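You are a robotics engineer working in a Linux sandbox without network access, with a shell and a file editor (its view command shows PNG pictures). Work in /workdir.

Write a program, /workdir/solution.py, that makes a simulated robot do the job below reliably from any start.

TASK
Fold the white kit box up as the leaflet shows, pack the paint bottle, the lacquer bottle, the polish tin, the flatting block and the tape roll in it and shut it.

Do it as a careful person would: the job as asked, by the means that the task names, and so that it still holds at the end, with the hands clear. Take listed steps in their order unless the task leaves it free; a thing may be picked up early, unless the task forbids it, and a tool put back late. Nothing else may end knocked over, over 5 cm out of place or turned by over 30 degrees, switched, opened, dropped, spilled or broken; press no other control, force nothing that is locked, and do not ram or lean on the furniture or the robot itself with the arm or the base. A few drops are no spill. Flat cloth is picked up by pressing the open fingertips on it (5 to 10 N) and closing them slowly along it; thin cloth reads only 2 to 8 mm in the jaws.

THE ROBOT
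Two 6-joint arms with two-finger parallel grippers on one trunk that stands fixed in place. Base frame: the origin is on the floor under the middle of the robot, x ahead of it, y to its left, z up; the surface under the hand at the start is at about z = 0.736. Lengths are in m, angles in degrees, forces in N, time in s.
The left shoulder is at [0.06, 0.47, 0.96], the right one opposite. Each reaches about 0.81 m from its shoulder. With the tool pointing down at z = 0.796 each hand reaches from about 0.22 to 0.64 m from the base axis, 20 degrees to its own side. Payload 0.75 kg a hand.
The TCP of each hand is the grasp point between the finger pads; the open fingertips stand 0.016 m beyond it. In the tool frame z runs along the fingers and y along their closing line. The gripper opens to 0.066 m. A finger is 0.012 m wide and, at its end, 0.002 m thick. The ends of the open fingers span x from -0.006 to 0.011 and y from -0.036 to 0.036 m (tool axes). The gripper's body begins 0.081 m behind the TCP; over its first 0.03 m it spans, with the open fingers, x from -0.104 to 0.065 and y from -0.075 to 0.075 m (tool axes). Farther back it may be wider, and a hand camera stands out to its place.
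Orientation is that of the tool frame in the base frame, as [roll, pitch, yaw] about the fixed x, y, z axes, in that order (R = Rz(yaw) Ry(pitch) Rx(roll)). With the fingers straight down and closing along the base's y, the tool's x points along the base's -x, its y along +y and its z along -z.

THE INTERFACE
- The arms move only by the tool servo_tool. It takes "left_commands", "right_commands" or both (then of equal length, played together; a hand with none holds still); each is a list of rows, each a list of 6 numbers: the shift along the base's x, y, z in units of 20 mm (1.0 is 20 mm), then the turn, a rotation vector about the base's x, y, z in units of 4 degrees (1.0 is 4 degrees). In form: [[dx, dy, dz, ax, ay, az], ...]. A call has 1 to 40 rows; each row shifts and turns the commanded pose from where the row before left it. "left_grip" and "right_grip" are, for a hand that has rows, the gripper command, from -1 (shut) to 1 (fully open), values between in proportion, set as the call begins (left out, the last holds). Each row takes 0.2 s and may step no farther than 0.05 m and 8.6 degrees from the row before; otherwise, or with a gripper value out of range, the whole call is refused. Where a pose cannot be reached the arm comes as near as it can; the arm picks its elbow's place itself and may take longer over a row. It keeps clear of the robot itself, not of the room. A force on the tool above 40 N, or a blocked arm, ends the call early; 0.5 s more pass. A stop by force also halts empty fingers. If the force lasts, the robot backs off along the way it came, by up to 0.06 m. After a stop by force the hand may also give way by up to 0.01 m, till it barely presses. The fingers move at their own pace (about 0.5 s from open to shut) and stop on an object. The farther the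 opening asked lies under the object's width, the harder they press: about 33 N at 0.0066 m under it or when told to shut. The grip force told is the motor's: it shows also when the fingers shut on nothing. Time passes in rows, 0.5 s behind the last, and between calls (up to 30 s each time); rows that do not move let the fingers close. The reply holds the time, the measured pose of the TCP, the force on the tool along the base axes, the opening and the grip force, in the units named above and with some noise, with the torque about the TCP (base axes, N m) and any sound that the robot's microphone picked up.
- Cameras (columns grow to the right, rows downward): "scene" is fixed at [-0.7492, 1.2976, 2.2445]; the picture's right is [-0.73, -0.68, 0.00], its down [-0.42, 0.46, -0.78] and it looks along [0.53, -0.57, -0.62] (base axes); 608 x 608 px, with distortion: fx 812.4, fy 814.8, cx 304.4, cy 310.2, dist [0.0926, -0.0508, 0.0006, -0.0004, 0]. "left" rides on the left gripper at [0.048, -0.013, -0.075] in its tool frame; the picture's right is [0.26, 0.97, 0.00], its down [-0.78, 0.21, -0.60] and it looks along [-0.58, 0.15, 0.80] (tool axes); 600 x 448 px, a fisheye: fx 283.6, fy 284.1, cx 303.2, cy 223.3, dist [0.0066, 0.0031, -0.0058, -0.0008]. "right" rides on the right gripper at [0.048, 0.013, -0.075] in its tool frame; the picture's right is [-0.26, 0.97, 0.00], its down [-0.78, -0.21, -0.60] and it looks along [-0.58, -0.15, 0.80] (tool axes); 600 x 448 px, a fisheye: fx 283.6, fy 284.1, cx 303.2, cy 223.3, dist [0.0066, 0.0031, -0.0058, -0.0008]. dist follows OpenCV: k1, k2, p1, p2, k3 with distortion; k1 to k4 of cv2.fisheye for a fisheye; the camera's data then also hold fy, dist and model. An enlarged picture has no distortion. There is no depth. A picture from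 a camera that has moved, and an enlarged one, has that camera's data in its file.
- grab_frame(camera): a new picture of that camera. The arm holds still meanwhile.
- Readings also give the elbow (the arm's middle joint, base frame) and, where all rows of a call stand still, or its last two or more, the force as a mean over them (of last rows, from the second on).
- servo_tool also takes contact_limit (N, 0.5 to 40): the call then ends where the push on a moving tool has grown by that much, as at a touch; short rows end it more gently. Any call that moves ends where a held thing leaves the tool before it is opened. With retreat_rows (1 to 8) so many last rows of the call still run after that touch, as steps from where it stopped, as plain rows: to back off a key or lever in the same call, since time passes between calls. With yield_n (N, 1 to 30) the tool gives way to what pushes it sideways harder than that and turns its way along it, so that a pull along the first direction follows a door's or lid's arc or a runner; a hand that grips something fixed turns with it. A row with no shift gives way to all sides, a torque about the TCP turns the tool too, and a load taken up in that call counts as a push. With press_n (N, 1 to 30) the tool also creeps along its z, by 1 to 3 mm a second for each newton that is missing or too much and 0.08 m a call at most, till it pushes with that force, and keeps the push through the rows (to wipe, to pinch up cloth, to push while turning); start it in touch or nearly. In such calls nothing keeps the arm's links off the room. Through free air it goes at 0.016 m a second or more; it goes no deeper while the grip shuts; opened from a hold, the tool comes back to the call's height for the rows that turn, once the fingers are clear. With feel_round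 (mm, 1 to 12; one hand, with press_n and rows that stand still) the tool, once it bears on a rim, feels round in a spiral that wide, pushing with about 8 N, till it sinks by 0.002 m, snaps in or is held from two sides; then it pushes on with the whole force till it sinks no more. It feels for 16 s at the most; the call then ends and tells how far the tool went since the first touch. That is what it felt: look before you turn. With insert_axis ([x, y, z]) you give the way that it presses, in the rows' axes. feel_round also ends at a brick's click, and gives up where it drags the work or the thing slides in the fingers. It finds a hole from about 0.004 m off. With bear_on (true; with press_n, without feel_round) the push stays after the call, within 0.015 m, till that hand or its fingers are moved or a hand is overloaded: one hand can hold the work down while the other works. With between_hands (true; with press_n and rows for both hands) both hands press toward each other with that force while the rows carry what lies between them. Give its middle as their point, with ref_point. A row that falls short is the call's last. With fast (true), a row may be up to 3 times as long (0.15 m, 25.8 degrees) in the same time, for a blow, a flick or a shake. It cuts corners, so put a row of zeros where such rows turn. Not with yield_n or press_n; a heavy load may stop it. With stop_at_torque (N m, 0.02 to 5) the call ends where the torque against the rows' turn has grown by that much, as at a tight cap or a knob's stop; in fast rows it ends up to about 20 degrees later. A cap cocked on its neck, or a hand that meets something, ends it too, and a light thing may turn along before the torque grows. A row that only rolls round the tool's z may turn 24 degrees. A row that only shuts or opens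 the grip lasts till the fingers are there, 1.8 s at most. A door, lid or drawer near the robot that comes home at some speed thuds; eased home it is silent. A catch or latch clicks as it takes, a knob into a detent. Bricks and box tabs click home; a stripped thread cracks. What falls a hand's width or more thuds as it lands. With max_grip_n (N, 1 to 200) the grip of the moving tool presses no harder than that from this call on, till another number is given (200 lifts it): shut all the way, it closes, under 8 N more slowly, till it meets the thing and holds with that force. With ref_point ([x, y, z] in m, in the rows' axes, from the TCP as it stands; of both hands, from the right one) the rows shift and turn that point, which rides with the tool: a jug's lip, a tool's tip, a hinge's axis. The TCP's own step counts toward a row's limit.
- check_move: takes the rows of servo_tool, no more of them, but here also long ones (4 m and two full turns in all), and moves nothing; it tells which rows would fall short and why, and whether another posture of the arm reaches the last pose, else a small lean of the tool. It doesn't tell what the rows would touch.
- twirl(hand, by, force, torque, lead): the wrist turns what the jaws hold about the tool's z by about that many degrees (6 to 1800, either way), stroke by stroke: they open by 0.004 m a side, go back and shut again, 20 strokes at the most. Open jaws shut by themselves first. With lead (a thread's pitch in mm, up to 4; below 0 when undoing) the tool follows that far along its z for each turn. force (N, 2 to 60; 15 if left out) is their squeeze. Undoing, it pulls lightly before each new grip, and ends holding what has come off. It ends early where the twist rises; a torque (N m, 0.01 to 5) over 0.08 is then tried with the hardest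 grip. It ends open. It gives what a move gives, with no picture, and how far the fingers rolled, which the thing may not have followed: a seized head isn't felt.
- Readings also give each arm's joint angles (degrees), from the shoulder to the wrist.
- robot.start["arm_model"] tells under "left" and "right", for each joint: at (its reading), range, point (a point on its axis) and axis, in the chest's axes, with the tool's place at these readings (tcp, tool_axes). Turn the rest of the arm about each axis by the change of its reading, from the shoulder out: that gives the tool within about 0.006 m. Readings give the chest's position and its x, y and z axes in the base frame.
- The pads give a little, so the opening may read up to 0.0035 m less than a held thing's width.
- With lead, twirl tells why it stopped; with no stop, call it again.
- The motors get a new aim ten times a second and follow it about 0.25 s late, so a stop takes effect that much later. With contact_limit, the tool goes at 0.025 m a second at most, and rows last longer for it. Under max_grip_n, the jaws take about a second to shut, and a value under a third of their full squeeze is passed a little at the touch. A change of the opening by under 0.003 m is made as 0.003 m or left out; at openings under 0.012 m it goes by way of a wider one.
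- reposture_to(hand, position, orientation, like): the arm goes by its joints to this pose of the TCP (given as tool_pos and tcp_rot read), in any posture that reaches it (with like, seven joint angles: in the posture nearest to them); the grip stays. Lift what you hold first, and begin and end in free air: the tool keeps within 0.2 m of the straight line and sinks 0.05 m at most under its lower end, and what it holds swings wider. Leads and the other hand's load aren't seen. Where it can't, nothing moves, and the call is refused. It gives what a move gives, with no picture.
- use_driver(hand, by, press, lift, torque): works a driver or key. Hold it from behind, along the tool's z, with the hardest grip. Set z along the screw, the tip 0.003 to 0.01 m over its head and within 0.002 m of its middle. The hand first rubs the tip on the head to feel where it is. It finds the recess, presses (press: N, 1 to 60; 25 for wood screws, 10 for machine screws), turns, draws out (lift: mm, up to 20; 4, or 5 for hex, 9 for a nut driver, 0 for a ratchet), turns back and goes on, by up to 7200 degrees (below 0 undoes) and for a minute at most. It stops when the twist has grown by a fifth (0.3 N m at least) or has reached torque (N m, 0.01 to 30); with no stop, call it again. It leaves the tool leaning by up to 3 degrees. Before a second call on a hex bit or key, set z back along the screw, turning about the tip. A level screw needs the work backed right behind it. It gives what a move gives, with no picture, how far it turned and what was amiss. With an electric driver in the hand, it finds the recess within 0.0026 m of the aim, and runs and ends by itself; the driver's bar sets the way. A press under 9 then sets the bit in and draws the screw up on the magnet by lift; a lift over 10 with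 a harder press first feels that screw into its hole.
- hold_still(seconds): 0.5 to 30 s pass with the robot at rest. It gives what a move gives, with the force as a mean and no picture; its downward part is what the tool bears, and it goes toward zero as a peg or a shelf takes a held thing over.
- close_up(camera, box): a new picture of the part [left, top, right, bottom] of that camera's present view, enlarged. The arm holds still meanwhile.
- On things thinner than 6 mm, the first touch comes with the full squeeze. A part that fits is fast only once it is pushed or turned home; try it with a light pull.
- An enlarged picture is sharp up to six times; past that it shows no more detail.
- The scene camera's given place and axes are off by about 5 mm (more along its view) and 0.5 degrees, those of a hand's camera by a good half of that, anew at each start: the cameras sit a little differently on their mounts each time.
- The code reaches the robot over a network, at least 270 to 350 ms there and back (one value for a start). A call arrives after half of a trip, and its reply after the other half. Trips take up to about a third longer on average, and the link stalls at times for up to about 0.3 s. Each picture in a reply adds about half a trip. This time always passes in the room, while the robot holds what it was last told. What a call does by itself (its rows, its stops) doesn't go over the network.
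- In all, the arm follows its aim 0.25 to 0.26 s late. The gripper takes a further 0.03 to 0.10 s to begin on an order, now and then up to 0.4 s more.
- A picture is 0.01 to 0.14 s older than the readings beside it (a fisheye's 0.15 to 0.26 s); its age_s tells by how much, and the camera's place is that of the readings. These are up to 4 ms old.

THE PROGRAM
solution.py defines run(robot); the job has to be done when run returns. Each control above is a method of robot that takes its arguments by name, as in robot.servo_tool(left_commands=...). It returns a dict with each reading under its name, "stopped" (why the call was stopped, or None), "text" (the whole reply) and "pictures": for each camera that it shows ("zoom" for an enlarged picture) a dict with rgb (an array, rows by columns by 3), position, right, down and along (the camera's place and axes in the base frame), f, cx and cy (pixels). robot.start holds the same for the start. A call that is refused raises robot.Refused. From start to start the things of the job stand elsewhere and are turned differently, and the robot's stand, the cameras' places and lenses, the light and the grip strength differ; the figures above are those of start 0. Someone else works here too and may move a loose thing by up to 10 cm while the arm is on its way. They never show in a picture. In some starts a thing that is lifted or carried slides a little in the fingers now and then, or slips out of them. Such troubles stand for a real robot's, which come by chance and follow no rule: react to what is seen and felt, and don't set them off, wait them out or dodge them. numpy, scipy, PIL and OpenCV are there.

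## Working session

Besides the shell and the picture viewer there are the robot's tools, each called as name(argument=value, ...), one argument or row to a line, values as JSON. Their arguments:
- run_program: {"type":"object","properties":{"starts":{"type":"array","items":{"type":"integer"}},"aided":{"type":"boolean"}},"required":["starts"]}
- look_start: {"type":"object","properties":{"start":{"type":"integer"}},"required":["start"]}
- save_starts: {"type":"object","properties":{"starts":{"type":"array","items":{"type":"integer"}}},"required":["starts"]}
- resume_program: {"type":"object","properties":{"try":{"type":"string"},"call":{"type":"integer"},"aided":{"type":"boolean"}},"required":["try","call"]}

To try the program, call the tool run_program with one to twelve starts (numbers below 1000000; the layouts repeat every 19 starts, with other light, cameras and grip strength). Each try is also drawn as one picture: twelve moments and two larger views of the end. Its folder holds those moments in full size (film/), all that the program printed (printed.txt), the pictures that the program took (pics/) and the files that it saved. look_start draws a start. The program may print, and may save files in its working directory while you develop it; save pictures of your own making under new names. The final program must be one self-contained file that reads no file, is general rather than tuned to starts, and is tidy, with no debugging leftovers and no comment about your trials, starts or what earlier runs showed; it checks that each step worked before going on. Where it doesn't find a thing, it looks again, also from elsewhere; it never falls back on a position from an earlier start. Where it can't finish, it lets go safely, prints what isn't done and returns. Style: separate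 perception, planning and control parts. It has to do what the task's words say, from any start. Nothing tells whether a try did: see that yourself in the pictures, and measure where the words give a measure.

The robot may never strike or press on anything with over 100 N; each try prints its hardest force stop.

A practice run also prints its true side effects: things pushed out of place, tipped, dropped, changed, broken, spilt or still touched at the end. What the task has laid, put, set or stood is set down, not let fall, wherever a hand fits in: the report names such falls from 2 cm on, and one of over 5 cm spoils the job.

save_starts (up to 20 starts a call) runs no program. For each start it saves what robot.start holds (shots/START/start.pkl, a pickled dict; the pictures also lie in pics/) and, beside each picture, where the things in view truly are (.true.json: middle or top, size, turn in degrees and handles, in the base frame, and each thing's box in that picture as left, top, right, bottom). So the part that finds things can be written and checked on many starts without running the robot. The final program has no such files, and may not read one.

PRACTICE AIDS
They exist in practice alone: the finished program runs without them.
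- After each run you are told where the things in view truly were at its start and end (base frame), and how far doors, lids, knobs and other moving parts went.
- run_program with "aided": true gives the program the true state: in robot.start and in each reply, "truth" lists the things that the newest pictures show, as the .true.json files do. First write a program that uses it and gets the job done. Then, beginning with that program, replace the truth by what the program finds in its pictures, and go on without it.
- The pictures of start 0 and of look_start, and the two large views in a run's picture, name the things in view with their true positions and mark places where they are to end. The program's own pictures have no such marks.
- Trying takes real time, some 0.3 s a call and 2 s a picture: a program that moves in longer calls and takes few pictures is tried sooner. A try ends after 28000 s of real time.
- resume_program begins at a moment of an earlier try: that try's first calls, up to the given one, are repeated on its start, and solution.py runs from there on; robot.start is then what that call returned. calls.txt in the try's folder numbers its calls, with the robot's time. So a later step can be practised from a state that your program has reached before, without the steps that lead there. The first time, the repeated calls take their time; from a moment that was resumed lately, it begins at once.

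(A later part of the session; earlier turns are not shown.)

```bash
cd /workdir && cat exp/collect.py dev/data.py dev/dry.py dev/solid.py
```

```text
from spy import Spy
def run(robot):
    d=Spy(robot); m=Mover(d)
    M=lambda h,T: T if h=='right' else np.diag([1,-1,1,1.])@T@np.diag([1,-1,1,1.])
    P=lambda x,y,z,lx,ly,u: pose([x,y,740+z],aim([lx,ly,-1],np.array(u,float)))
    SUR=[P(470,-400,190,0.15,0,-X),P(300,-380,220,-0.1,0,-X),P(380,-280,200,0,0.1,-Y)]
    CAL=[P(400,-150,150,.1,.1,-Y),P(330,-90,70,0,.2,-Y),P(480,-110,70,.1,.5,-Y),P(450,-120,120,-.2,.3,X-Y),P(400,-20,90,.15,.7,-Y),P(400,-180,70,.1,1.1,-Y),
         P(450,-60,110,.5,.4,-X-Y),P(340,-100,90,.05,1,-X),P(350,-100,60,.05,.6,-X),P(330,-130,100,0,.1,-X)]
    try:
        for T in SUR:
            m.move({h:m.swing(h,M(h,T)) for h in HANDS},speed=200)
            for h in HANDS: d.grab_frame(camera=h)
        for h in HANDS:
            for T in CAL:
                m.move({h:m.swing(h,M(h,T))},speed=200); d.grab_frame(camera=h)
            for n,t in list(d.truth.items()):
                c=np.array(t.get('centre',[0,0,0]))*1e3
                if 'kit' in n or (c[1]>0)!=(h=='left'): continue
                r=c-SHOULDER[h]; r[2]=0; lean=np.clip((np.linalg.norm(r)-520)/216,0,.6)
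                m.move({h:m.swing(h,pose(c,aim(unit(r)*lean-Z,-unit(r)))@pose(-Z*75))},speed=200); d.grab_frame(camera=h)
            m.move({h:m.swing(h,M(h,SUR[2]))},speed=200)
    finally: d.save()
import pickle,sys,glob,time; sys.path.insert(0,'/workdir/dev'); from core import *
np.set_printoptions(precision=2,suppress=True,linewidth=200)
MOD={'':(0,0),' back wall':(0,112.2),' front wall':(0,-112.4),' inner wall':(0,-169.6),' lid':(0,219.2),' lid flap':(0,321.6),' left side':(-122.2,0),' right side':(122.2,0),' left lid wing':(-111.9,222.3),' right lid wing':(111.9,222.3),' left front ear':(-122,-112.5),' right front ear':(122,-112.5)}
def load(run):
    L=pickle.load(open(glob.glob(f'/workdir/runs/{run}/log.pkl')[0],'rb')); tr={}; views=[]
    for l in L:
        for t in l['reply'].get('truth',[]): tr[t['name']]=t
        for h in HANDS:
            if l['pics'] and h in l['pics']:
                v=View(l['pics'][h],h,Arm(h,l['last'],Calibration()).q); v.truth=dict(tr); v.rgb=np.asarray(l['pics'][h]['rgb']); views.append(v)
    return views,tr
def trueblank(tr):
    b=tr['white kit box']; c=np.array(b['centre'])*1e3
    ks=[k for k in MOD if 'white kit box'+k in tr]
    f=lambda x:pose([x[0],x[1],c[2]],turn(Z,x[2]))
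    x=least_squares(lambda x:np.ravel([apply(f(x),np.r_[MOD[k],0])[:2]-np.array(tr['white kit box'+k]['centre'][:2])*1e3 for k in ks]),[c[0],c[1],b['yaw']]).x
    return Box((x[0],x[1],wrap(x[2],180)),c[2],1 if abs(wrap(x[2]))<90 else -1)
def draw(v,box,place=None):
    im=np.ascontiguousarray(v.rgb[...,::-1]); place=v.place if place is None else place
    for p in v.project(box.edges(place[:3,3])[1],place): cv2.circle(im,(int(p[0]*8),int(p[1]*8)),7,(0,0,255),-1,cv2.LINE_AA,3)
    return im
def sheet(ims,cols=3,scale=1):
    ims=list(ims)+[ims[0]*0]*(-len(ims)%cols)
    cv2.imwrite('/tmp/m.png',cv2.resize(np.vstack([np.hstack(ims[k:k+cols]) for k in range(0,len(ims),cols)]),None,fx=scale,fy=scale,interpolation=cv2.INTER_AREA))
def calibrate(views,verbose=False):
    cal=Calibration(); qs=[]
    for v in views:
        v.place=cal.camera(v)
        if not cal.blanks:
            c=[search_spot([v],search_spot([v],Box((440,0,0),738,side),260,50,16),20,6,6) for side in (1,-1)]
            cal.blanks.append(max(c,key=lambda b:fit_camera(v,b)[2]))
        b=search_spot([v],cal.blanks[-1],50,8,7)
        cam,cov,q=fit_camera(v,b); qs.append(q)
        if q>0.7: cal.add(v,b,cam,cov)
        if verbose: print(v.hand[0],round(q,2),cal.blanks[-1].spot,round(cal.blanks[-1].height,1))
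    for v in views: v.place=cal.camera(v)
    return cal,qs
def loadcal(s):
    views,tr=load(f'056_start{s}'); cal=Calibration(); cal.errors,*b=pickle.load(open(f'/workdir/runs/056_start{s}/cal.pkl','rb')); cal.blanks=[Box(*b)]
    for v in views: v.place=cal.camera(v)
    return views,tr,cal
"""kinematic dry run of solution.py: reach and collision check; pictures at each zoom -> /tmp/d.png"""
import sys,os,pickle,json,numpy as np
sys.path.insert(0,'/workdir/dev')
from solid import *
S=6
class Fake:
    class Refused(Exception): pass
    def __init__(s):
        s.start=pickle.load(open(f'/workdir/shots/{S}/start.pkl','rb'))
        s.start['truth']=json.load(open(f'/workdir/shots/{S}/pics/000_scene.true.json'))['things']
        s.r=dict(s.start); s.r['text']=''; s.r['stopped']=None
    def __getattr__(s,n): return lambda **k: s.r
os.makedirs('/tmp/dry',exist_ok=True); os.chdir('/tmp/dry')
g={}; exec(open('/workdir/solution.py').read(),g)
def move(self,ways=None,grips=None,**k):
    ways={h:[p[0] if isinstance(p,tuple) else p for p in (w if isinstance(w,list) else [w])] for h,w in (ways or {}).items()}
    for h,w in (grips or {}).items(): self.arms[h].width=w
    bad={}; e=getattr(self,'e',None)
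    def note(k,v):
        bad[k]=min(bad.get(k,1e9),round(float(v)))
    for i in range(max(map(len,ways.values()),default=0)):
        n=int(max(np.linalg.norm(gap(self.arms[h].goal,w[i])[0]) for h,w in ways.items() if i<len(w))/25)+1
        for t in np.arange(1,n+1)/n:
            T={h:blend(a.goal,ways[h][i],t) if i<len(ways.get(h,[])) else a.goal for h,a in self.arms.items()}
            so={h:arm_solids(h,T[h],self.arms[h].width) for h in HANDS}
            for h in ways:
                d=np.degrees(joints_for(h,T[h]))
                if d[1]>66: note(h[0]+' -q2',-d[1])
                if d[2]<15: note(h[0]+' q3',d[2])
                if d[4]<18: note(h[0]+' q5',d[4])
                if d[4]>120: note(h[0]+' -q5',-d[4])
                if abs(d[5])>168: note(h[0]+' -q6',-abs(d[5]))
                for a,p in so[h].items():
                    if a in('upper',): continue
                    v=dist(p,boxp((-200,170),(-700,700),(700,830)))
                    if v<15: note(h[0]+' '+a+'/slab',v)
                    if a[0]!='f' or a=='fore':
                        if p[:,2].min()<755: note(h[0]+' '+a+'/table',p[:,2].min()-740)
                        for b,q in (box_solids(e.B,e.folds).items() if e else ()):
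                            v=dist(p,q)
                            if v<10: note(h[0]+' '+a+'/'+b,v)
            for a,p in so['left'].items():
                for b,q in so['right'].items():
                    v=dist(p,q)
                    if v<18: note('l %s/r %s'%(a,b),v)
        for h in ways:
            a=self.arms[h]; a.goal=T[h]; a.q=a.solve(T[h]); a.reading=forward(h,a.q); a.force=np.degrees(a.q)[[1,3,4,5]]
    if bad: print('!!',getattr(self,'tag',''),bad)
pics=[]
def shot(e,p):
    so=[(q,(235,235,235)) for q in box_solids(e.B,e.folds).values()]
    for h,c in (('left',(60,150,60)),('right',(60,60,180))): so+=[(q,c) for q in arm_solids(h,e.m.arms[h].goal,e.m.arms[h].width).values()]
    pics.append(render(so,apply(e.B,p)+Z*40,[-1,0.15,-0.45],0.8,360))
g['Mover'].move=move; g['DRY']=shot if 'p' in sys.argv else (lambda e,p:0)
g['run'](Fake())
if 'v' in sys.argv: print('\n'.join(l.split('|')[0] for l in open('log.txt').read().split('\n')))
if pics:
    pics+=[pics[0]*0]*(-len(pics)%4); cv2.imwrite('/tmp/d.png',np.vstack([np.hstack(pics[i:i+4]) for i in range(0,len(pics),4)]))
"""convex model of gripper+arm, distance checks and a simple renderer (dev only)"""
import sys; sys.path.insert(0,'/workdir/dev')
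from core import *
from scipy.spatial import ConvexHull
def boxp(x,y,z): return np.array([[a,b,c] for a in x for b in y for c in z],float)
def finger(s,w):
    p=np.vstack([boxp((-5.5,5.5),(0,2.3),(0,)),boxp((-26,22),(4,27),(-66,)),boxp((-26,22),(6,33),(-97,))])
    p[:,1]=s*(p[:,1]+w/2); return p
def gripper(h,w):
    cy=-13 if h=='left' else 13
    return {'f+':finger(1,w),'f-':finger(-1,w),
     'rail':np.vstack([boxp((-24,18),(-75,75),(-90,-112)),boxp((-36,30),(-20,20),(-90,-112))]),
     'body':boxp((-40,15),(-22,22),(-110,-160)),
     'mount':np.vstack([boxp((-102,),(-24,24),(-100,)),boxp((-118,),(-24,24),(-124,)),boxp((-62,),(-24,24),(-120,)),boxp((-75,-40),(-24,24),(-152,))]),
     'cam':boxp((36,62),(cy-12,cy+12),(-86,-112)),
     'wrist':boxp((-28,24),(-26,26),(-160,-240))}
def rod(a,b,r):
    d=unit(b-a); e=unit(np.cross(d,Z+0.01)); f=np.cross(d,e)
    return np.array([p+r*(np.cos(t)*e+np.sin(t)*f) for p in (a,b) for t in np.arange(6)*np.pi/3])
def arm_solids(h,T,w):
    d={k:apply(T,p) for k,p in gripper(h,w).items()}
    _,pts,_=chain(h,joints_for(h,T)); d['fore']=rod(pts[2],pts[3],32); d['upper']=rod(pts[1],pts[2],30)
    return d
def box_solids(B,folds):
    P=panel_poses(B,folds)
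    return {n:apply(P[n],np.vstack([np.c_[PANELS[n][3],np.full(len(PANELS[n][3]),z)] for z in (-1.5,1.5)])) for n in PANELS}
def dist(a,b,it=60):
    """Gilbert's distance between convex hulls (0 if overlapping)"""
    x=a.mean(0)-b.mean(0); best=-1e9
    for _ in range(it):
        n=np.linalg.norm(x)
        if n<0.05: return 0.
        s=a[np.argmin(a@x)]-b[np.argmax(b@x)]; best=max(best,s@x/n)
        if n-best<0.3 or best>40: break
        d=s-x; x=x+d*np.clip(-x@d/(d@d),0,1)
    return max(best,0) if best>40 else n
def faces(p):
    H=ConvexHull(p); out={}
    for s,e in zip(H.simplices,H.equations): out.setdefault(tuple(np.round(e,3)),[]).append(s)
    return out
def render(solids,centre,d,scale=1.2,size=400):
    """orthographic z-buffer picture; solids = [(points, colour)]"""
    d=unit(d); r=unit(np.cross(d,Z)) if abs(d[2])<0.99 else -Y; dn=np.cross(d,r); M=np.stack([r,dn,d],1)
    img=np.full((size,size,3),(150,110,70),np.uint8); zb=np.full((size,size),1e9,np.float32); ids=np.zeros((size,size),np.int32); k=0
    yy,xx=np.mgrid[:size,:size]
    for p,col in solids:
        q=(p-centre)@M*scale; q[:,:2]+=size/2
        for e,tris in faces(q).items():
            if e[2]>-1e-2: continue
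            m=np.zeros((size,size),np.uint8); k+=1
            for t in tris: cv2.fillConvexPoly(m,np.round(q[t,:2]*16).astype(np.int32),1,shift=4)
            zs=q[np.ravel(tris),2]
            z=np.clip(-(e[0]*xx+e[1]*yy+e[3])/e[2],zs.min(),zs.max()); m=(m>0)&(z<zb)
            zb[m]=z[m]; ids[m]=k; img[m]=np.clip(np.array(col)*(0.65+0.35*abs(np.dot(e[:3],unit([0.3,0.6,0.7])))),0,255)
    return img
if __name__=='__main__':
    import pickle
    from spy import CAL6
    log=pickle.load(open('/workdir/runs/027_start6/log.pkl','rb')); out=[]
    for l in log:
        if l['call']=='close_up':
            v=View(l['pics']['zoom']); a=Arm('right',l['last']); o=np.radians(CAL6['right'][0]); T=forward('right',a.q+o)
            im=(v.rgb[...,::-1]/255)**0.5*255; im=im.astype(np.uint8).copy(); print(np.degrees(a.q))
            for p in gripper('right',a.width).values():
                cv2.polylines(im,[cv2.convexHull(v.project(apply(T,p)).astype(np.int32))],True,(0,0,255),1)
            out.append(im)
    cv2.imwrite('/tmp/m.png',np.hstack(out[:2]))
    print([j['range'] for j in log[0]['reply']['arm_model']['right']['joints']] if 'joints' in log[0]['reply']['arm_model']['right'] else log[0]['reply']['arm_model']['right'])
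```

View /workdir/start0/pics/000_scene.png

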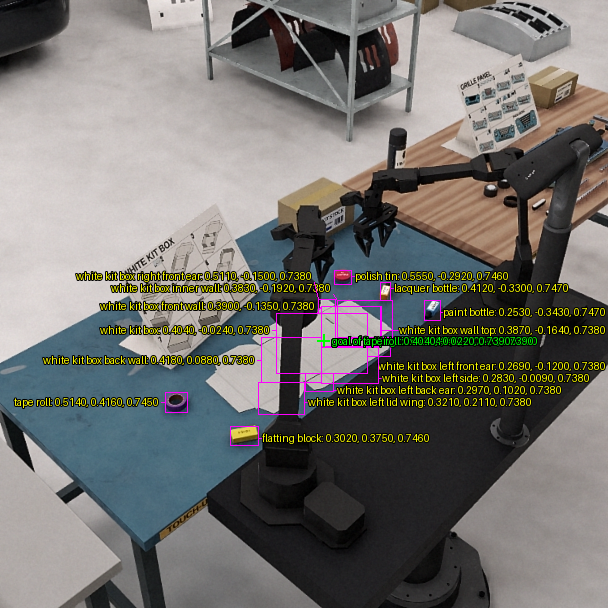

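```bash
cd /workdir && for r in 033 036 038 040; do echo "### $r"; cut -c1-200 runs/${r}_start6/log.txt | tail -42 | sed -E "s/ (lbe|rbe|llw|rlw)=[-0-9.]+//g"; done | head -120; ls runs/038_start6 runs/040_start6
```

```text
### 033
64 free r [ 35 -130 75] e[0 0 0] F[11 7 -6] w38 | ls=80.4 rfe=90.3 rs=78.3 box [407, -40, 742] 1 0
65 park r [ 1 -151 101] e[ 1 -1 1] F[12 7 -4] w38 | lfe=89.3 ls=80.4 rs=78.3 box [407, -40, 742] 1 0
66 park l [ 0 149 101] e[ 0 -1 1] F[ 10 -10 -5] w0 | lfe=89.2 rfe=90.2 box [402, -34, 742] 1 0
68 over r [ -3 -68 9] e[-3 0 1] F[-8 -7 5] w0 | lfe=89.2 ls=80.4 rfe=90.2 rs=78.3 box [402, -34, 742] 1 0
69 press r [ -1 -68 5] e[-1 0 2] F[ 7 6 26] w0 | lfe=89.2 ls=80.4 rfe=90.2 rs=78.3 box [402, -34, 742] 1 0
71 over l [-108 112 12] e[2 0 0] F[0 3 5] w38 | lfe=89.2 ls=80.4 rfe=90.2 box [402, -34, 742] 1 0
72 ear65 l [-43 107 12] e[ 0 1 -3] F[-9 8 4] w38 | lfe=89.2 ls=84.2 rfe=90.2 box [402, -34, 742] 1 0
73 ear110 l [-38 75 13] e[-1 2 -1] F[-10 9 4] w38 | lfe=89.2 ls=81.3 rfe=90.2 rs=78.3 box [402, -34, 742] 1 0
74 ear l [-56 36 9] e[2 1 1] F[-13 15 4] w38 | lfe=89.2 ls=79.5 rfe=90.2 rs=78.3 box [402, -34, 742] 1 0
77 free l [-37 129 77] e[ 0 -1 2] F[ 9 -9 -6] w38 | lfe=89.2 ls=79.5 rfe=90.2 rs=78.3 box [402, -34, 742] 1 0
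79 over l [108 112 12] e[-1 0 0] F[-10 6 4] w38 | lfe=89.2 rfe=90.2 rs=78.3 box [402, -34, 742] 1 0
80 ear65 l [ 45 109 12] e[ 2 3 -1] F[14 -8 -7] w38 | lfe=89.2 rfe=90.2 box [402, -34, 742] 1 0
81 ear110 l [38 74 16] e[0 1 0] F[-9 10 5] w38 | lfe=89.2 rfe=90.2 rs=79.6 box [402, -34, 742] 1 0
82 ear l [58 35 7] e[-1 -1 -1] F[-10 13 3] w38 | lfe=89.2 ls=79.5 rfe=90.2 rs=77.8 box [402, -34, 742] 1 0
85 free l [ 36 130 74] e[-1 0 -1] F[12 -9 -6] w38 | lfe=89.2 ls=79.5 rfe=90.2 rs=77.8 box [402, -34, 742] 1 0
86 park l [ 1 151 100] e[1 1 0] F[11 -9 -4] w38 | lfe=89.2 ls=79.5 rfe=90.2 rs=77.8 box [402, -34, 742] 1 0
87 park r [ 2 -150 102] e[2 0 2] F[11 8 -5] w0 | lfe=89.2 rfe=90.2 box [400, -38, 742] 1 0
89 over l [ 1 64 7] e[ 1 0 -1] F[-7 8 6] w0 | ls=79.5 rfe=90.2 rs=77.8 box [400, -38, 742] 1 0
90 press l [-1 64 3] e[-1 0 0] F[ 11 -11 20] w0 | ls=79.5 rfe=90.2 rs=77.8 box [400, -38, 742] 1 0
93 over r [ 0 -180 7] e[ 0 0 -1] F[3 3 4] w50 | lfe=89.2 ls=79.5 rfe=90.2 box [400, -38, 742] 1 0
94 in r [ -2 -169 2] e[-2 0 1] F[ -7 -14 11] w51 | lfe=89.2 ls=79.5 rfe=90.2 box [400, -38, 742] 1 0
95 arc r [ 2 -148 49] e[ 2 -1 2] F[-3 -9 -4] w51 | fw=5.1 iw=14.6 lfe=89.1 ls=79.5 rfe=90.1 wt=31.8 box [401, -36, 742] 1 0
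96 off r [ -1 -182 34] e[-1 1 2] F[12 9 -5] w50 | iw=-0.6 lfe=89.1 ls=79.5 rs=77.8 wt=10.5 box [401, -36, 742] 1 0
98 shut r [ -3 -212 23] e[-3 -1 -1] F[2 2 5] w0 | iw=-0.6 ls=79.5 rs=77.8 wt=10.5 box [401, -36, 742] 1 0
99 under r [ -1 -194 3] e[-1 -9 -3] F[-12 -14 6] w0 | iw=-1.0 ls=79.5 rfe=90.1 rs=77.8 wt=9.1 box [401, -36, 742] 1 0
100 f15 r [ 1 -183 31] e[ 1 -7 -1] F[-6 -9 -7] w0 | fw=0.6 iw=10.7 ls=79.5 rfe=90.1 rs=77.8 wt=29.3 box [401, -36, 742] 1 0
101 f30 r [ 1 -161 59] e[ 1 -4 -2] F[-3 -5 -8] w0 | fw=14.3 iw=13.6 lfe=89.1 ls=79.5 rfe=90.1 wt=40.3 box [401, -36, 742] 1 0
102 f45 r [ 3 -132 79] e[ 3 -4 0] F[-2 -3 -2] w0 | fw=33.7 iw=12.8 lfe=89.1 ls=79.5 rfe=90.1 wt=46.2 box [401, -36, 742] 2 0
103 f60 r [ 2 -98 83] e[ 2 -2 -1] F[-10 -10 3] w0 | fw=59.5 iw=9.6 lfe=89.1 ls=79.5 rfe=90.1 wt=47.0 box [401, -36, 742] 2 0
104 f75 r [ 2 -66 79] e[2 1 3] F[-10 -9 5] w0 | fw=80.6 iw=9.9 lfe=89.1 ls=79.5 rfe=90.1 wt=50.4 box [401, -36, 742] 2 0
105 f90 r [ 2 -47 63] e[ 2 -1 6] F[-11 -14 9] w0 | fw=92.2 iw=26.2 lfe=103.2 rfe=106.2 rs=80.8 wt=51.4 box [401, -36, 742] 2 0
107 open r [ 2 -73 59] e[2 1 3] F[ -9 -11 4] w56 | fw=32.6 iw=31.7 lfe=83.0 ls=83.1 rfe=81.5 wt=79.5 box [401, -36, 742] 2 0
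108 g105 r [ 3 -71 53] e[3 1 7] F[-11 -12 9] w56 | fw=30.9 iw=30.4 lfe=85.3 ls=83.4 rfe=87.6 wt=88.4 box [401, -36, 742] 2 0
109 g120 r [ 3 -72 40] e[3 1 5] F[4 3 7] w56 | fw=21.0 iw=29.3 lfe=95.6 ls=84.2 rfe=95.4 wt=106.8 box [401, -36, 742] 2 0
110 g135 r [ 2 -75 31] e[2 1 4] F[5 4 8] w56 | fw=9.0 iw=29.3 lfe=89.8 ls=83.1 rfe=90.3 wt=117.5 box [401, -36, 742] 2 0
112 w44 r [ 3 -69 22] e[ 3 -2 2] F[-12 -14 6] w44 | fw=20.9 iw=28.2 lfe=122.2 rfe=121.1 rs=77.8 wt=133.3 box [401, -36, 742] 2 0
113 w32 r [ 2 -71 22] e[2 2 2] F[13 13 -4] w32 | fw=18.8 iw=26.7 lfe=117.5 rfe=116.6 rs=76.2 wt=134.1 box [401, -36, 742] 2 0
114 w22 r [ 1 -75 23] e[1 3 3] F[12 13 -3] w22 | fw=17.0 iw=26.0 lfe=113.4 ls=76.4 rfe=112.7 wt=134.2 box [401, -36, 742] 2 0
115 w14 r [ 0 -80 23] e[0 2 3] F[12 13 -3] w14 | fw=17.2 iw=25.5 lfe=113.2 ls=76.1 rfe=112.6 wt=134.1 box [401, -36, 742] 2 0
116 w0 r [ 1 -83 23] e[1 1 3] F[ 7 8 -4] w0 | fw=22.1 iw=25.0 lfe=120.9 ls=75.6 rfe=120.1 wt=134.2 box [401, -36, 742] 2 0
118 open r [ 1 -82 23] e[1 1 3] F[ 7 7 -4] w36 | fw=11.5 iw=23.8 lfe=99.4 ls=75.5 rfe=99.1 wt=132.8 box [401, -36, 742] 2 0
119 up r [ 1 -84 88] e[ 1 0 -2] F[-1 -2 -7] w36 | fw=30.4 iw=14.5 lfe=89.3 ls=75.5 rfe=90.3 wt=79.9 box [401, -36, 742] 2 0
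### 036
115 ease r [ 6 -78 33] e[0 2 7] F[-12 -9 -4] w20 | bw=1.6 fw=89.4 iw=113.7 lfe=89.5 ls=86.4 rfe=89.5 wt=42.2 box [402, -35, 744] 2 2
   # 2 stopped in row 3 (right hand): the held thing left the tool; the commanded pose is now the measured one ['stopped in row 3 (right hand): the held thing left the tool; the commanded pose is now 
116 w STOP r [ 8 -81 33] e[0 0 0] F[-7 -7 -2] w11 | bw=1.5 fw=90.5 iw=123.6 lfe=89.9 ls=87.3 rfe=89.9 wt=48.7 box [403, -35, 744] 2 2
### 038
103 back r [ 47 -132 79] e[ 2 -4 0] F[-1 -4 -2] w0 | fw=37.8 iw=9.2 ls=79.5 rfe=90.1 rs=77.8 wt=41.8 box [401, -36, 742] 2 0
104 open r [ 47 -132 72] e[ 2 -3 1] F[-4 -3 6] w52 | fw=54.1 iw=8.8 ls=79.5 rfe=90.1 rs=77.8 wt=41.5 box [401, -36, 742] 2 0
105 f75 r [ 47 -88 66] e[2 1 4] F[-8 -6 6] w52 | fw=85.5 iw=8.8 ls=79.5 rfe=90.7 rs=77.8 wt=42.0 box [401, -36, 742] 2 0
106 f85 r [ 47 -75 57] e[ 2 -1 6] F[-11 -10 9] w52 | fw=91.8 iw=21.4 ls=80.0 rfe=101.4 rs=78.7 wt=42.7 box [401, -36, 742] 2 0
107 g90 r [ 47 -71 44] e[ 2 -3 2] F[-14 -11 11] w49 | fw=91.5 iw=52.8 ls=80.6 rfe=101.2 rs=80.7 wt=37.2 box [401, -36, 742] 2 0
108 g110 r [ 50 -68 46] e[ 5 -1 12] F[-15 -15 17] w45 | fw=91.4 iw=64.7 ls=81.2 rfe=100.3 rs=81.8 wt=33.7 box [401, -36, 742] 2 0
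109 g130 r [ 51 -68 35] e[6 1 9] F[-2 -5 12] w39 | fw=90.7 iw=91.3 ls=82.8 rfe=93.3 rs=83.6 wt=30.8 box [401, -36, 742] 2 0
110 g150 r [ 51 -73 30] e[ 6 2 11] F[-12 -12 15] w31 | fw=88.9 iw=105.7 ls=84.3 rfe=89.4 rs=84.4 wt=33.1 box [401, -35, 742] 2 0
112 shut r [ 49 -78 25] e[4 5 8] F[13 13 -1] w21 | fw=89.4 iw=114.4 ls=86.3 rfe=89.5 rs=86.3 wt=41.5 box [401, -36, 742] 1 0
115 over l [-56 -78 63] e[-1 3 -2] F[-6 12 2] w0 | fw=90.5 iw=122.7 lfe=89.9 ls=87.4 rfe=89.9 rs=87.4 wt=48.7 box [400, -35, 742] 1 0
116 press l [-56 -81 56] e[-1 0 3] F[-3 7 6] w0 | fw=90.5 iw=122.2 lfe=89.9 ls=87.6 rfe=89.9 rs=87.6 wt=51.5 box [400, -35, 742] 2 0
117 press l [-55 -82 56] e[ 0 -1 3] F[-5 10 10] w0 | fw=90.5 iw=121.7 lfe=90.0 ls=87.7 rfe=90.0 rs=87.7 wt=54.3 box [400, -35, 742] 2 0
118 press l [-55 -82 55] e[ 0 -1 2] F[ 4 -7 17] w0 | bw=-0.7 fw=90.5 iw=120.6 lfe=90.0 ls=87.8 rfe=90.0 rs=87.8 wt=57.9 box [400, -35, 742] 2 0
119 press l [-55 -81 55] e[0 0 2] F[ 6 -11 21] w0 | bw=-0.7 fw=90.5 iw=119.2 lfe=90.0 ls=87.9 rfe=90.0 rs=87.9 wt=60.3 box [400, -35, 742] 2 0
120 press l [-55 -81 55] e[0 0 2] F[ 8 -16 26] w0 | fw=90.5 iw=118.4 lfe=90.0 ls=88.0 rfe=90.0 rs=88.0 wt=61.2 box [400, -35, 742] 2 0
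123 w r [ 49 -83 24] e[4 0 7] F[ 2 1 -2] w8 | fw=90.4 iw=117.0 lfe=89.9 ls=88.1 rfe=89.9 rs=88.1 wt=62.7 box [400, -35, 742] 2 0
124 off l [-55 -42 85] e[ 0 -1 0] F[ 9 -18 -4] w0 | fw=90.4 iw=116.9 lfe=89.9 ls=88.1 rfe=89.9 rs=88.1 wt=62.7 box [400, -35, 742] 2 0
125 open r [ 48 -82 24] e[3 1 7] F[1 1 0] w30 | fw=88.2 iw=103.2 lfe=89.4 ls=87.7 rfe=89.4 rs=87.7 wt=49.6 box [400, -39, 742] 2 0
126 up r [ 47 -84 89] e[ 2 -1 -1] F[-1 -1 -9] w30 | bw=1.6 fw=86.5 iw=95.5 lfe=89.3 ls=87.6 rfe=89.3 rs=87.6 wt=45.0 box [400, -50, 789] 1 10
### 040
125 open r [ 48 -82 24] e[3 1 7] F[ 1 1 -1] w22 | fw=90.5 iw=90.5 lfe=90.0 ls=88.7 rfe=90.0 rs=88.7 wt=76.4 box [400, -35, 742] 2 0
126 shut r [ 48 -82 24] e[3 1 7] F[3 2 0] w13 | fw=90.5 iw=97.2 lfe=90.0 ls=88.6 rfe=90.0 rs=88.6 wt=72.8 box [401, -37, 742] 1 0
127 open r [ 48 -83 24] e[3 0 7] F[-2 -2 0] w22 | fw=90.4 iw=97.1 lfe=89.9 ls=88.5 rfe=90.0 rs=88.5 wt=72.9 box [401, -37, 742] 1 0
128 shut r [ 48 -83 24] e[3 0 7] F[3 1 0] w12 | fw=90.5 iw=101.5 lfe=90.0 ls=88.5 rfe=90.0 rs=88.4 wt=70.7 box [401, -37, 742] 1 0
129 open r [ 47 -83 24] e[2 0 7] F[5 4 1] w34 | fw=90.4 iw=101.4 lfe=89.9 ls=88.4 rfe=89.9 rs=88.4 wt=70.9 box [401, -37, 742] 1 0
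130 shut r [ 48 -84 24] e[ 3 -1 7] F[6 4 4] w8 | fw=90.3 iw=108.6 lfe=89.8 ls=88.4 rfe=89.8 rs=88.4 wt=71.6 box [401, -36, 742] 1 0
   # 8 None ['heard: click, click']
131 open r [ 47 -84 24] e[ 2 -1 7] F[6 5 1] w34 | fw=90.5 iw=98.9 lfe=90.0 ls=88.8 rfe=90.0 rs=88.8 wt=80.2 box [401, -36, 742] 1 0
132 shut r [ 48 -84 23] e[ 3 -1 6] F[10 8 2] w8 | fw=90.4 iw=99.6 lfe=89.9 ls=88.9 rfe=89.9 rs=88.9 wt=80.9 box [400, -36, 742] 1 0
133 open r [ 47 -83 24] e[2 0 7] F[4 3 0] w46 | fw=90.4 iw=98.2 lfe=90.0 ls=88.9 rfe=90.0 rs=88.9 wt=80.9 box [400, -36, 742] 1 0
134 shut r [ 48 -84 24] e[ 3 -1 7] F[3 2 0] w8 | fw=90.3 iw=98.8 lfe=89.8 ls=88.9 rfe=89.8 rs=88.9 wt=81.7 box [400, -36, 742] 1 0
137 w r [ 48 -84 24] e[ 3 -1 7] F[5 4 0] w8 | fw=90.2 iw=98.7 lfe=89.8 ls=88.9 rfe=89.8 rs=88.9 wt=81.7 box [400, -36, 742] 1 0
138 press l [-56 -79 52] e[-1 2 -1] F[ 4 -9 27] w0 | fw=90.3 iw=98.7 lfe=89.8 ls=88.9 rfe=89.8 rs=88.9 wt=81.8 box [400, -36, 742] 1 0
   # 16 stopped in row 4 (left hand): the force on the tool passed its limit at 40 N (the readings are from after the stop); the commanded pose is now the measured one ['stopped in row 4 (left hand): 
139 press STOP l [-54 -79 54] e[0 0 0] F[ 10 -19 31] w0 | fw=90.1 iw=98.5 lfe=89.7 ls=88.9 rfe=89.7 rs=88.9 wt=82.0 box [400, -36, 742] 1 0
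runs/038_start6:
calls.txt
film
film.png
log.pkl
log.txt
pics
printed.txt
solution.py
states.pkl

runs/040_start6:
calls.txt
film
film.png
log.pkl
log.txt
pics
printed.txt
solution.py
states.pkl
```

```bash
cd /workdir && awk '/^RESUME=\(/{f=1} f' runs/038_start6/solution.py; awk '/^RESUME=\(/{f=1} f' runs/047_start6/solution.py; cat exp/e20.py; for r in 047 049 050 054; do echo "### $r"; cut -c1-220 runs/${r}_start6/log.txt | sed -E "s/ (lfe|rfe|fw|iw|wt|ls|rs)=[-0-9.]+//g"; done
```

```text
RESUME=(33,102)
def main(e):
    h=R; A=e.m.arms[h]; W=e.W; U=45
    def chainp(f,g,d=37): return np.array([U,-86.5-51.2*cos(f)-6.8*cos(f+g/2)-d*cos(f+g)-2*sin(f+g),51.2*sin(f)+6.8*sin(f+g/2)+d*sin(f+g)-2*cos(f+g)])
    B=lambda p,lean,w=0: W(p,aim([0,lean,-1],-X),(0,w/2+1,0))
    e.go('back',{h:[B([0,-195,50],0.55),B([U,-195,20],0.55),B(chainp(15,15),.55),B(chainp(30,30),.55),B(chainp(45,45),.55)]})
    e.go('open',{h:B(chainp(55,55),0.55,52)},{h:52},speed=60)
    for f in (75,85): e.go('f%d'%f,{h:B(chainp(f,f),0.58,52)},speed=60)
    e.folds.update({'front':90,'rim':90,'inner':90})
    def AB(a,b,tag,f=4,w=None,**k):
        a=np.array([U,*a],float); b=np.array([U,*b],float); d=b-a
        e.go(tag,{h:(W((a+b)/2,aim([0,d[2],-d[1]],-X)),-Z*f)},{h:np.linalg.norm(d) if w is None else w},speed=40,**k)
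    AB((-90,30),(-47,55),'g90')
    AB((-89,28),(-45,40),'g110')
    AB((-89,24),(-50,28),'g130')
    AB((-89,19),(-60,19),'g150'); e.zoom([0,-80,20],120)
    AB((-88,17),(-78,17),'shut',w=0,rest=8,max_grip_n=12)
    e.zoom([0,-80,20],120); e.grab(R); e.setbox()
    RL=aim([0.25,-0.5,-1],Y)
    e.over(L,W([-55,-81,65],RL),75); e.m.arms[L].loaded=True
    for f in (0,5,10,15,20): e.go('press',{L:(W([-55,-81,53],RL),-Z*f)},rest=3,speed=30)
    e.zoom([0,-80,20],120); e.grab(R)
    e.go('w',None,{h:0},rest=4,max_grip_n=200)
    e.go('off',{L:W([-55,-41,85],RL)})
    e.go('open',None,{h:30},rest=4); e.go('up',{h:e.above(h,90)}); e.zoom([0,-80,20],120); e.grab(R)
RESUME=(45,205)
def main(e):
    A=e.m.arms; W=e.W; e.setbox()
    e.folds.update({'side+':90,'side-':90})
    def on(name,b,l,p,f=100): return apply(panel_poses(np.eye(4),{'back':b,'lid':l,'flap':f})[name],p)
    G=lambda b,l,f,T=0: (W(on('flap',b,l,[0,322,0],f),turn(X,b+l+f-90)@aim([0.05,0,-1],-X)),np.array([0,cos(b+l),sin(b+l)])*T)
    e.d.hold_still(seconds=12)
    e.folds.update(back=45,lid=0,flap=50)
    e.go('lower',{L:[G(60,10,25),G(45,2,50)]},speed=80)
    e.go('open',None,{L:30},rest=4); e.go('back',{L:A[L].goal@pose(-Z*45)}); e.zoom([0,100,100],200)
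    b,l=(45,0) if DRY else (e.now('back wall'),e.now('lid'))
    RL=lambda lean: aim([0.05,-lean,-1],-X)
    K=lambda f: W(on('flap',b,l,[0,332,-3],f),RL(0.3))
    e.go('shut',{L:pose([0,20,40])@K(20)},{L:5}); A[L].loaded=True
    for f in (20,70,90,105,60): e.go('f%d'%f,{L:K(f)},speed=50)
    e.zoom([0,100,100],200); e.folds.update(flap=100)
    T=lambda b,l,lean,r=150,w=5,d=3: W(on('lid',b,l,[0,137.4+r,-d]),RL(lean),(0,-w/2,0))
    e.go('behind',{L:T(b,l,1.3,150,5,25)})
    e.setbox(); e.hold(R,[0,-84,50],aim([0.1,0.8,-1],-Y),15)
    for b,l,r in ((55,15,150),(62,30,120),(65,30,70),(68,30,40)): e.folds.update(back=b,lid=l); e.go('p%d'%(b+l),{L:T(b,l,1.2,r)},speed=60)
    e.zoom([0,100,50],200)
    e.folds.update(back=80,lid=35); e.go('open',{L:T(80,35,1.2,35,50)},{L:50},speed=60)
    for b,l,lean in ((90,45,1.2),(90,60,1.0),(90,70,0.8)): e.folds.update(back=b,lid=l); e.go('p%d'%(b+l),{L:T(b,l,lean,35,50)},speed=60)
    e.zoom([0,0,30],150)
    for b,l,lean in ((90,80,0.7),(90,92,0.6),(90,100,0.6)): e.go('p%d'%(b+l),{L:(T(b,l,lean,39,50),-Z*4)},speed=40)
    e.zoom([0,0,30],150); e.d.hold_still(seconds=12)
    e.go('up',{L:pose(Y*60)@e.above(L,150)},speed=40); e.zoom([0,0,30],150)
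RESUME=(45,202)
def main(e):
    A=e.m.arms; W=e.W; e.setbox()
    e.folds.update({'side+':90,'side-':90})
    def on(name,b,l,p,f=100): return apply(panel_poses(np.eye(4),{'back':b,'lid':l,'flap':f})[name],p)
    G=lambda b,l,f,T=0: (W(on('flap',b,l,[0,322,0],f),turn(X,b+l+f-90)@aim([0.05,0,-1],-X)),np.array([0,cos(b+l),sin(b+l)])*T)
    e.go('lift',{L:[G(*a) for a in ((8,3,90),(25,8,75,4),(50,12,60,6))]},speed=80); e.d.hold_still(seconds=10)
    e.go('lower',{L:[G(35,0,80),G(18,0,104)]},speed=80)
    e.go('open',None,{L:24},rest=4); e.go('back',{L:A[L].goal@pose(-Z*45)}); e.zoom([0,100,50],200)
    b=14 if DRY else e.now('back wall'); e.folds.update(back=b)
    RL=lambda lean: aim([0.05,-lean,-1],-X)
    T=lambda b,l,lean,r=150,w=5,d=3: W(on('lid',b,l,[0,137.4+r,-d]),RL(lean),(0,-w/2,0))
    RR=aim([0.1,1.2,-1],-Y)
    S=lambda v,z: W([0,v,z],RR,(-5,0,0))
    e.go('away',{L:W([0,340,125],RL(0.6))},{L:5})
    e.go('up',{R:pose([0,-40,90])@A[R].goal}); e.over(R,S(-125,50),90,60); e.setbox()
    e.go('stop',{R:[S(-100,38),S(-90,38)]},speed=50); A[R].loaded=True
    e.go('behind',{L:[W([0,340,20],RL(1.1)),W([0,280,10],RL(1.1))]})
    for v,z in ((235,50),(180,85),(130,90),(115,75)): e.go('in',{L:W([0,v,z],RL(1.6))},speed=60)
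    e.zoom([0,100,50],200)
    e.folds.update(back=80,lid=35); e.go('open',{L:T(80,35,1.2,35,50)},{L:50},speed=60); e.setbox()
    for b,l,lean in ((90,45,1.2),(90,70,0.8),(90,80,0.7),(90,88,0.6)): e.folds.update(back=b,lid=l-20); e.go('p%d'%(b+l),{L:T(b,l,lean,37,50)},speed=60)
    e.zoom([0,0,30],150)
    for b,l,lean in ((90,94,0.6),(90,100,0.5),(90,108,0.5)): e.go('p%d'%(b+l),{L:T(b,l,lean,39,50)},speed=40)
    e.zoom([0,0,30],150); e.d.hold_still(seconds=12)
    e.go('up',{L:pose(Y*60)@e.above(L,150)},speed=40); e.zoom([0,0,30],150)
### 047
207 lower l [ 2 229 177] e[ 2 -2 0] F[ 16 -14 -3] w2 | bw=45.7 lbe=87.6 lid=1.7 lf=48.9 rbe=88.6 box [402, -31, 742] 0 0
208 open l [ 1 231 178] e[1 0 2] F[ 13 -10 -1] w30 | bw=41.9 lbe=87.6 lid=0.6 lf=48.1 rbe=88.6 box [402, -31, 742] 0 0
209 back l [ -2 226 223] e[1 1 1] F[ 1 0 -6] w30 | bw=35.1 lbe=87.6 lf=46.4 rbe=88.6 box [402, -31, 742] 0 0
211 shut l [ 1 302 191] e[ 1 -1 5] F[12 -4 0] w6 | bw=35.1 lbe=87.6 lf=46.4 rbe=88.6 box [402, -31, 742] 0 0
212 f20 l [ 0 283 147] e[0 1 0] F[2 1 5] w6 | bw=35.1 lbe=87.6 lf=46.4 rbe=88.6 box [402, -31, 742] 0 0
213 f70 l [ 1 257 155] e[1 1 1] F[-11 6 0] w6 | bw=37.1 lbe=87.6 lf=65.1 rbe=88.6 box [402, -31, 742] 0 0
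214 f90 l [ 1 248 152] e[1 2 2] F[-8 8 2] w5 | bw=37.1 lbe=87.6 lf=83.3 rbe=88.6 box [402, -31, 742] 0 0
215 f105 l [ 1 241 147] e[1 1 1] F[-9 8 2] w5 | bw=37.0 lbe=87.6 lf=100.9 rbe=88.6 box [402, -31, 742] 0 0
216 f60 l [ 1 261 157] e[ 1 -1 2] F[12 -6 -2] w6 | bw=37.6 lbe=87.6 lf=55.1 rbe=88.6 box [402, -31, 742] 0 0
218 behind l [ 2 269 92] e[2 2 0] F[0 5 7] w6 | bw=23.1 lbe=87.6 lid=-0.7 lf=127.0 rbe=88.6 box [402, -31, 742] 0 0
220 over r [ 1 -82 57] e[ 1 2 -1] F[2 1 4] w0 | bw=26.3 llw=100.4 lid=-2.1 lf=51.3 rlw=97.9 box [400, -50, 742] -1 0
221 press r [ -1 -85 49] e[-1 -1 -4] F[ 4 3 18] w0 | bw=26.3 llw=100.4 lid=-2.1 lf=51.2 rlw=97.9 box [400, -50, 742] -1 0
222 p70 l [ 1 172 183] e[1 0 4] F[ 2 1 -7] w6 | bw=58.9 llw=100.4 lid=3.1 lf=51.3 rlw=97.9 box [401, -51, 742] -1 0
223 p92 l [ 0 111 163] e[0 0 0] F[-10 7 2] w6 | bw=54.2 llw=100.4 lid=31.3 lf=51.1 rlw=97.9 box [401, -51, 742] -1 0
224 p95 l [ 1 107 115] e[1 0 1] F[2 0 5] w6 | bw=54.7 llw=100.3 lid=30.3 lf=51.1 rlw=97.9 box [401, -51, 742] -1 0
225 p98 l [ 0 105 84] e[ 0 0 -1] F[-4 4 4] w6 | bw=55.2 lbe=87.5 llw=100.3 lid=28.7 rbe=88.5 rlw=97.9 box [401, -51, 742] -1 0
227 open l [ 0 99 62] e[ 0 0 -1] F[-8 8 6] w50 | bw=66.6 lbe=87.7 llw=100.3 lid=31.7 rbe=88.5 rlw=97.8 box [401, -51, 742] -1 0
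228 p135 l [ 0 80 58] e[0 0 0] F[-8 10 5] w50 | bw=80.6 lbe=88.9 llw=100.3 lid=31.7 rbe=88.9 rlw=97.8 box [401, -51, 742] -1 0
229 p150 l [ 1 76 54] e[1 1 0] F[-7 8 6] w50 | bw=85.3 lbe=89.2 lid=36.6 rbe=89.2 box [401, -51, 742] -1 0
230 p160 l [ 1 74 52] e[1 0 2] F[ 0 1 -5] w50 | bw=89.1 lbe=89.5 lid=38.2 lf=50.9 rbe=89.5 box [401, -51, 742] -1 0
232 p170 l [ 0 68 48] e[ 0 -1 2] F[-6 8 9] w51 | bw=90.5 lbe=90.1 llw=100.3 lid=55.8 lf=50.9 rbe=90.1 box [401, -51, 742] -1 0
233 p182 l [ 2 68 49] e[ 2 -1 9] F[-13 18 20] w50 | bw=90.8 lbe=95.6 llw=100.3 lid=58.1 lf=41.8 rbe=95.8 box [401, -51, 742] -1 0
234 p190 l [ 2 67 49] e[ 2 -2 15] F[-10 18 24] w50 | bw=91.1 lbe=104.4 llw=100.3 lid=57.7 lf=42.4 rbe=104.5 box [401, -51, 742] -1 0
237 up l [ 0 127 150] e[ 0 -2 0] F[11 -9 -4] w50 | bw=53.3 llw=100.3 lid=33.3 lf=42.8 rlw=97.8 box [402, -52, 742] -2 0
### 049
217 away l [ -1 319 129] e[-1 -1 -1] F[1 0 4] w6 | bw=36.1 lbe=87.6 lf=46.4 rbe=88.6 box [402, -31, 742] 0 0
219 over r [ 1 -113 44] e[ 1 0 -2] F[-5 -2 6] w60 | bw=34.3 llw=100.4 lid=-0.4 lf=46.4 box [399, -35, 742] 0 0
220 stop r [ 1 -92 27] e[ 0 0 -1] F[-8 -6 6] w60 | bw=34.9 lid=-0.5 lf=46.4 rlw=97.9 box [400, -30, 742] 0 0
221 behind l [ 1 232 91] e[1 0 1] F[-1 1 -8] w6 | bw=39.0 llw=100.4 lf=46.3 rlw=97.9 box [400, -30, 742] 0 0
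222 p70 l [ 1 161 155] e[1 0 3] F[ 1 2 -7] w6 | bw=65.8 llw=100.4 lid=2.6 lf=46.3 rlw=97.9 box [400, -28, 746] 0 3
223 p90 l [ 1 118 114] e[1 1 2] F[-9 7 4] w6 | bw=74.7 llw=100.3 lid=4.7 lf=46.0 rlw=97.9 box [401, -30, 742] 0 0
224 p92 l [ 0 115 83] e[0 1 0] F[-9 7 5] w6 | bw=73.2 llw=100.3 lid=4.3 rbe=88.6 rlw=97.8 box [401, -30, 742] 0 0
225 open l [ 1 100 63] e[ 1 1 -1] F[-8 9 6] w50 | bw=90.5 lbe=90.0 lid=6.5 rbe=90.0 rlw=97.8 box [402, -30, 742] 0 0
226 p135 l [ 4 82 60] e[4 4 0] F[-8 13 5] w49 | bw=90.5 lbe=90.1 lid=32.0 rbe=90.1 rlw=97.8 box [404, -32, 743] 0 0
227 p150 l [ 4 77 55] e[4 3 1] F[-8 12 6] w50 | bw=90.5 lbe=90.1 lid=47.3 rbe=90.1 rlw=97.8 box [404, -32, 742] 0 0
228 p160 l [ 4 75 52] e[4 2 1] F[ 1 4 -1] w50 | bw=90.5 lbe=90.1 lid=60.1 lf=45.9 rbe=90.1 box [404, -32, 742] 0 0
229 p170 l [ 4 73 49] e[4 2 3] F[-7 11 6] w50 | bw=90.5 lbe=90.1 lid=68.8 lf=45.9 rbe=90.1 box [403, -32, 742] 0 0
230 p178 l [ 4 72 47] e[4 1 5] F[-10 13 7] w50 | bw=90.5 lbe=90.1 lid=74.9 lf=46.0 rbe=90.1 box [403, -32, 742] 0 0
232 p184 l [ 6 69 47] e[6 1 8] F[-11 16 11] w49 | bw=90.5 lbe=90.1 lid=75.5 lf=46.5 rbe=90.1 box [405, -33, 742] -1 0
234 p190 l [ 7 69 48] e[ 7 -1 12] F[-13 18 14] w49 | bw=90.5 lbe=90.1 lid=75.8 lf=46.6 rbe=90.2 box [406, -34, 742] -1 0
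### 050
203 lift l [ 2 185 201] e[ 2 1 -1] F[-13 17 -10] w2 | bw=52.2 lbe=87.3 lid=8.9 lf=59.7 rbe=88.2 box [402, -31, 742] 0 0
205 lower l [ 1 277 87] e[ 1 -2 2] F[ 4 -3 3] w2 | bw=19.4 lbe=87.3 lid=-0.6 lf=102.6 rbe=88.2 box [402, -31, 742] 0 0
206 open l [ 1 278 85] e[ 1 -1 1] F[ 2 -1 4] w24 | bw=19.3 lbe=87.3 lid=-0.7 lf=99.8 rbe=88.2 box [402, -31, 742] 0 0
207 back l [ -2 255 126] e[1 0 3] F[ 0 0 -6] w24 | bw=19.3 lbe=87.3 lid=-0.7 lf=99.8 rbe=88.2 box [402, -31, 742] 0 0
209 away l [ 1 341 125] e[1 1 0] F[ 0 -1 3] w6 | bw=19.3 lbe=87.3 lf=99.8 rbe=88.2 box [401, -31, 742] 0 0
210 up r [ 1 -19 94] e[1 2 1] F[10 12 -6] w0 | bw=19.4 lbe=87.3 lf=99.8 rbe=88.1 box [397, -38, 742] 0 0
212 over r [ 2 -129 46] e[ 1 -1 0] F[-6 -2 5] w60 | bw=19.7 llw=100.4 lid=-1.3 lf=99.8 rlw=97.9 box [397, -38, 742] 0 0
213 stop r [ -1 -93 34] e[-1 0 0] F[-8 -7 5] w60 | bw=19.3 llw=100.4 lid=-1.3 lf=99.8 rlw=97.9 box [397, -38, 742] 0 0
214 behind l [ 0 279 11] e[ 0 -1 1] F[-8 3 6] w6 | bw=19.3 llw=100.4 lid=-1.3 lf=99.8 rlw=97.9 box [397, -38, 742] 0 0
215 in l [ 0 235 52] e[0 0 2] F[-1 1 -8] w6 | bw=29.3 llw=100.4 lid=1.3 lf=99.8 rlw=97.9 box [397, -38, 742] 0 0
216 in l [ 0 181 85] e[0 1 0] F[ 0 3 -8] w6 | bw=39.5 llw=100.4 lid=4.1 lf=99.8 rlw=97.9 box [397, -36, 747] 0 4
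217 in l [ 1 131 90] e[1 1 0] F[-8 8 4] w5 | bw=63.0 llw=100.4 lid=6.6 lf=99.8 rbe=88.1 rlw=97.9 box [398, -38, 742] 0 0
218 in l [ 1 116 75] e[1 1 0] F[-8 8 5] w6 | bw=68.7 lbe=87.9 llw=100.4 lid=6.4 rbe=88.1 rlw=97.8 box [397, -38, 742] 0 0
220 open l [ 2 101 63] e[ 2 2 -1] F[-9 10 4] w50 | bw=87.4 lbe=89.4 llw=100.3 lid=4.9 rbe=89.4 rlw=97.8 box [398, -35, 750] 1 6
221 p135 l [ 5 82 60] e[5 3 0] F[-5 10 5] w49 | bw=90.6 lbe=90.8 llw=100.3 lid=24.2 rbe=90.9 rlw=97.8 box [401, -42, 742] -1 0
222 p160 l [ 5 73 54] e[5 0 3] F[-8 11 7] w50 | bw=90.5 lbe=90.8 lid=52.8 lf=99.6 rbe=90.9 rlw=97.8 box [401, -42, 742] -1 0
223 p170 l [ 5 71 50] e[5 0 4] F[-8 9 6] w50 | bw=90.5 lbe=90.8 lid=63.6 lf=99.6 rbe=90.9 rlw=97.8 box [401, -42, 742] -1 0
224 p178 l [ 5 70 48] e[ 5 -2 6] F[-8 8 5] w50 | bw=90.5 lbe=90.7 lid=72.7 lf=99.6 rbe=90.8 rlw=97.8 box [402, -41, 742] 0 0
226 p184 l [ 5 68 43] e[5 0 5] F[-8 10 7] w50 | bw=90.5 lbe=90.2 llw=100.3 lid=80.9 lf=99.5 rbe=90.4 rlw=97.8 box [402, -40, 742] 0 0
227 p190 l [ 5 69 41] e[ 5 -1 5] F[-9 9 6] w50 | bw=90.5 lbe=90.0 llw=100.3 lid=87.3 lf=99.4 rbe=90.1 rlw=97.8 box [402, -40, 742] 0 0
228 p198 l [ 5 69 39] e[ 5 -2 8] F[ 1 1 10] w50 | bw=90.5 lbe=90.0 llw=100.3 lid=91.6 lf=99.3 rbe=90.0 rlw=97.8 box [402, -40, 742] 0 0
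231 up l [ 3 129 151] e[ 2 -1 1] F[10 -9 -3] w50 | bw=53.0 llw=100.3 lid=56.7 lf=99.1 rlw=97.8 box [399, -39, 742] 0 0
### 054
229 out r [ 2 -93 145] e[ 2 -1 0] F[-11 -7 0] w32 | bw=90.5 lbe=90.1 llw=100.3 lid=60.2 lf=45.9 rlw=97.8 box [403, -33, 742] 0 0
230 k61 l [ 2 77 51] e[3 2 1] F[ 0 2 -1] w50 r [ 1 -70 128] e[ 1 -2 1] F[-9 -9 3] w32 | bw=90.5 lbe=90.0 llw=100.3 lid=60.4 lf=60.5 rlw=97.8 box [403, -33, 742] 0 0
231 k61 l [ 2 77 51] e[3 2 1] F[ 0 3 -2] w50 r [ 2 -50 112] e[ 2 -3 0] F[ -8 -10 5] w32 | bw=90.0 lbe=89.6 llw=100.3 lid=61.4 lf=110.5 rlw=97.8 box [403, -33, 742] 0 0
232 k68 l [ 0 75 51] e[1 0 1] F[-1 2 -2] w50 r [ 0 -54 94] e[0 1 1] F[0 2 4] w32 | bw=90.4 lbe=90.0 llw=100.3 lid=68.1 lf=107.2 rlw=97.8 box [401, -28, 742] 0 0
233 k73 l [ 2 71 51] e[1 0 0] F[-2 3 -1] w50 r [ 2 -60 81] e[ 2 -2 1] F[3 0 6] w32 | bw=89.6 lbe=89.6 llw=100.3 lid=74.3 lf=103.8 rlw=97.8 box [401, -25, 742] 0 0
234 k78 l [ 2 68 51] e[1 0 0] F[ 0 3 -3] w50 r [ 2 -64 68] e[ 2 -3 0] F[2 0 6] w32 | bw=89.3 lbe=89.6 llw=100.3 lid=79.6 lf=104.1 rlw=97.8 box [401, -25, 742] 0 0
236 k81 r [ 1 -69 69] e[1 1 3] F[-2 0 -7] w32 | bw=87.6 lbe=89.4 llw=100.3 lid=82.7 lf=92.9 rlw=97.8 box [400, -27, 742] -1 0
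237 k85 r [ 2 -72 62] e[2 1 2] F[-10 -10 3] w32 | bw=87.2 lbe=89.4 llw=99.9 lid=87.5 lf=90.7 rlw=97.5 box [401, -27, 742] -1 0
238 k92 r [ 3 -69 59] e[ 3 4 17] F[-2 -2 29] w32 | bw=88.0 lbe=90.4 llw=99.8 lid=88.2 lf=91.2 rlw=97.5 box [401, -25, 742] 0 0
239 top r [ 4 -69 59] e[ 4 4 17] F[ 1 1 31] w31 | bw=88.0 lbe=90.4 llw=99.8 lid=88.2 lf=91.2 rlw=97.5 box [401, -25, 742] 0 0
241 off l [ 2 96 152] e[ 1 -1 1] F[ 4 -4 -5] w50 | bw=87.3 llw=99.8 lid=88.9 lf=90.4 rlw=97.5 box [402, -25, 742] 0 0
244 off r [ 1 -76 143] e[1 1 1] F[ 0 1 -7] w32 | bw=87.3 lbe=89.4 llw=99.8 lid=88.8 lf=90.0 rlw=97.5 box [402, -29, 742] -2 0
246 off r [ 1 -223 155] e[ 1 0 -1] F[-12 0 2] w32 | bw=87.3 lbe=89.4 llw=99.8 lid=88.8 lf=90.0 rlw=97.5 box [402, -29, 742] -2 0
```

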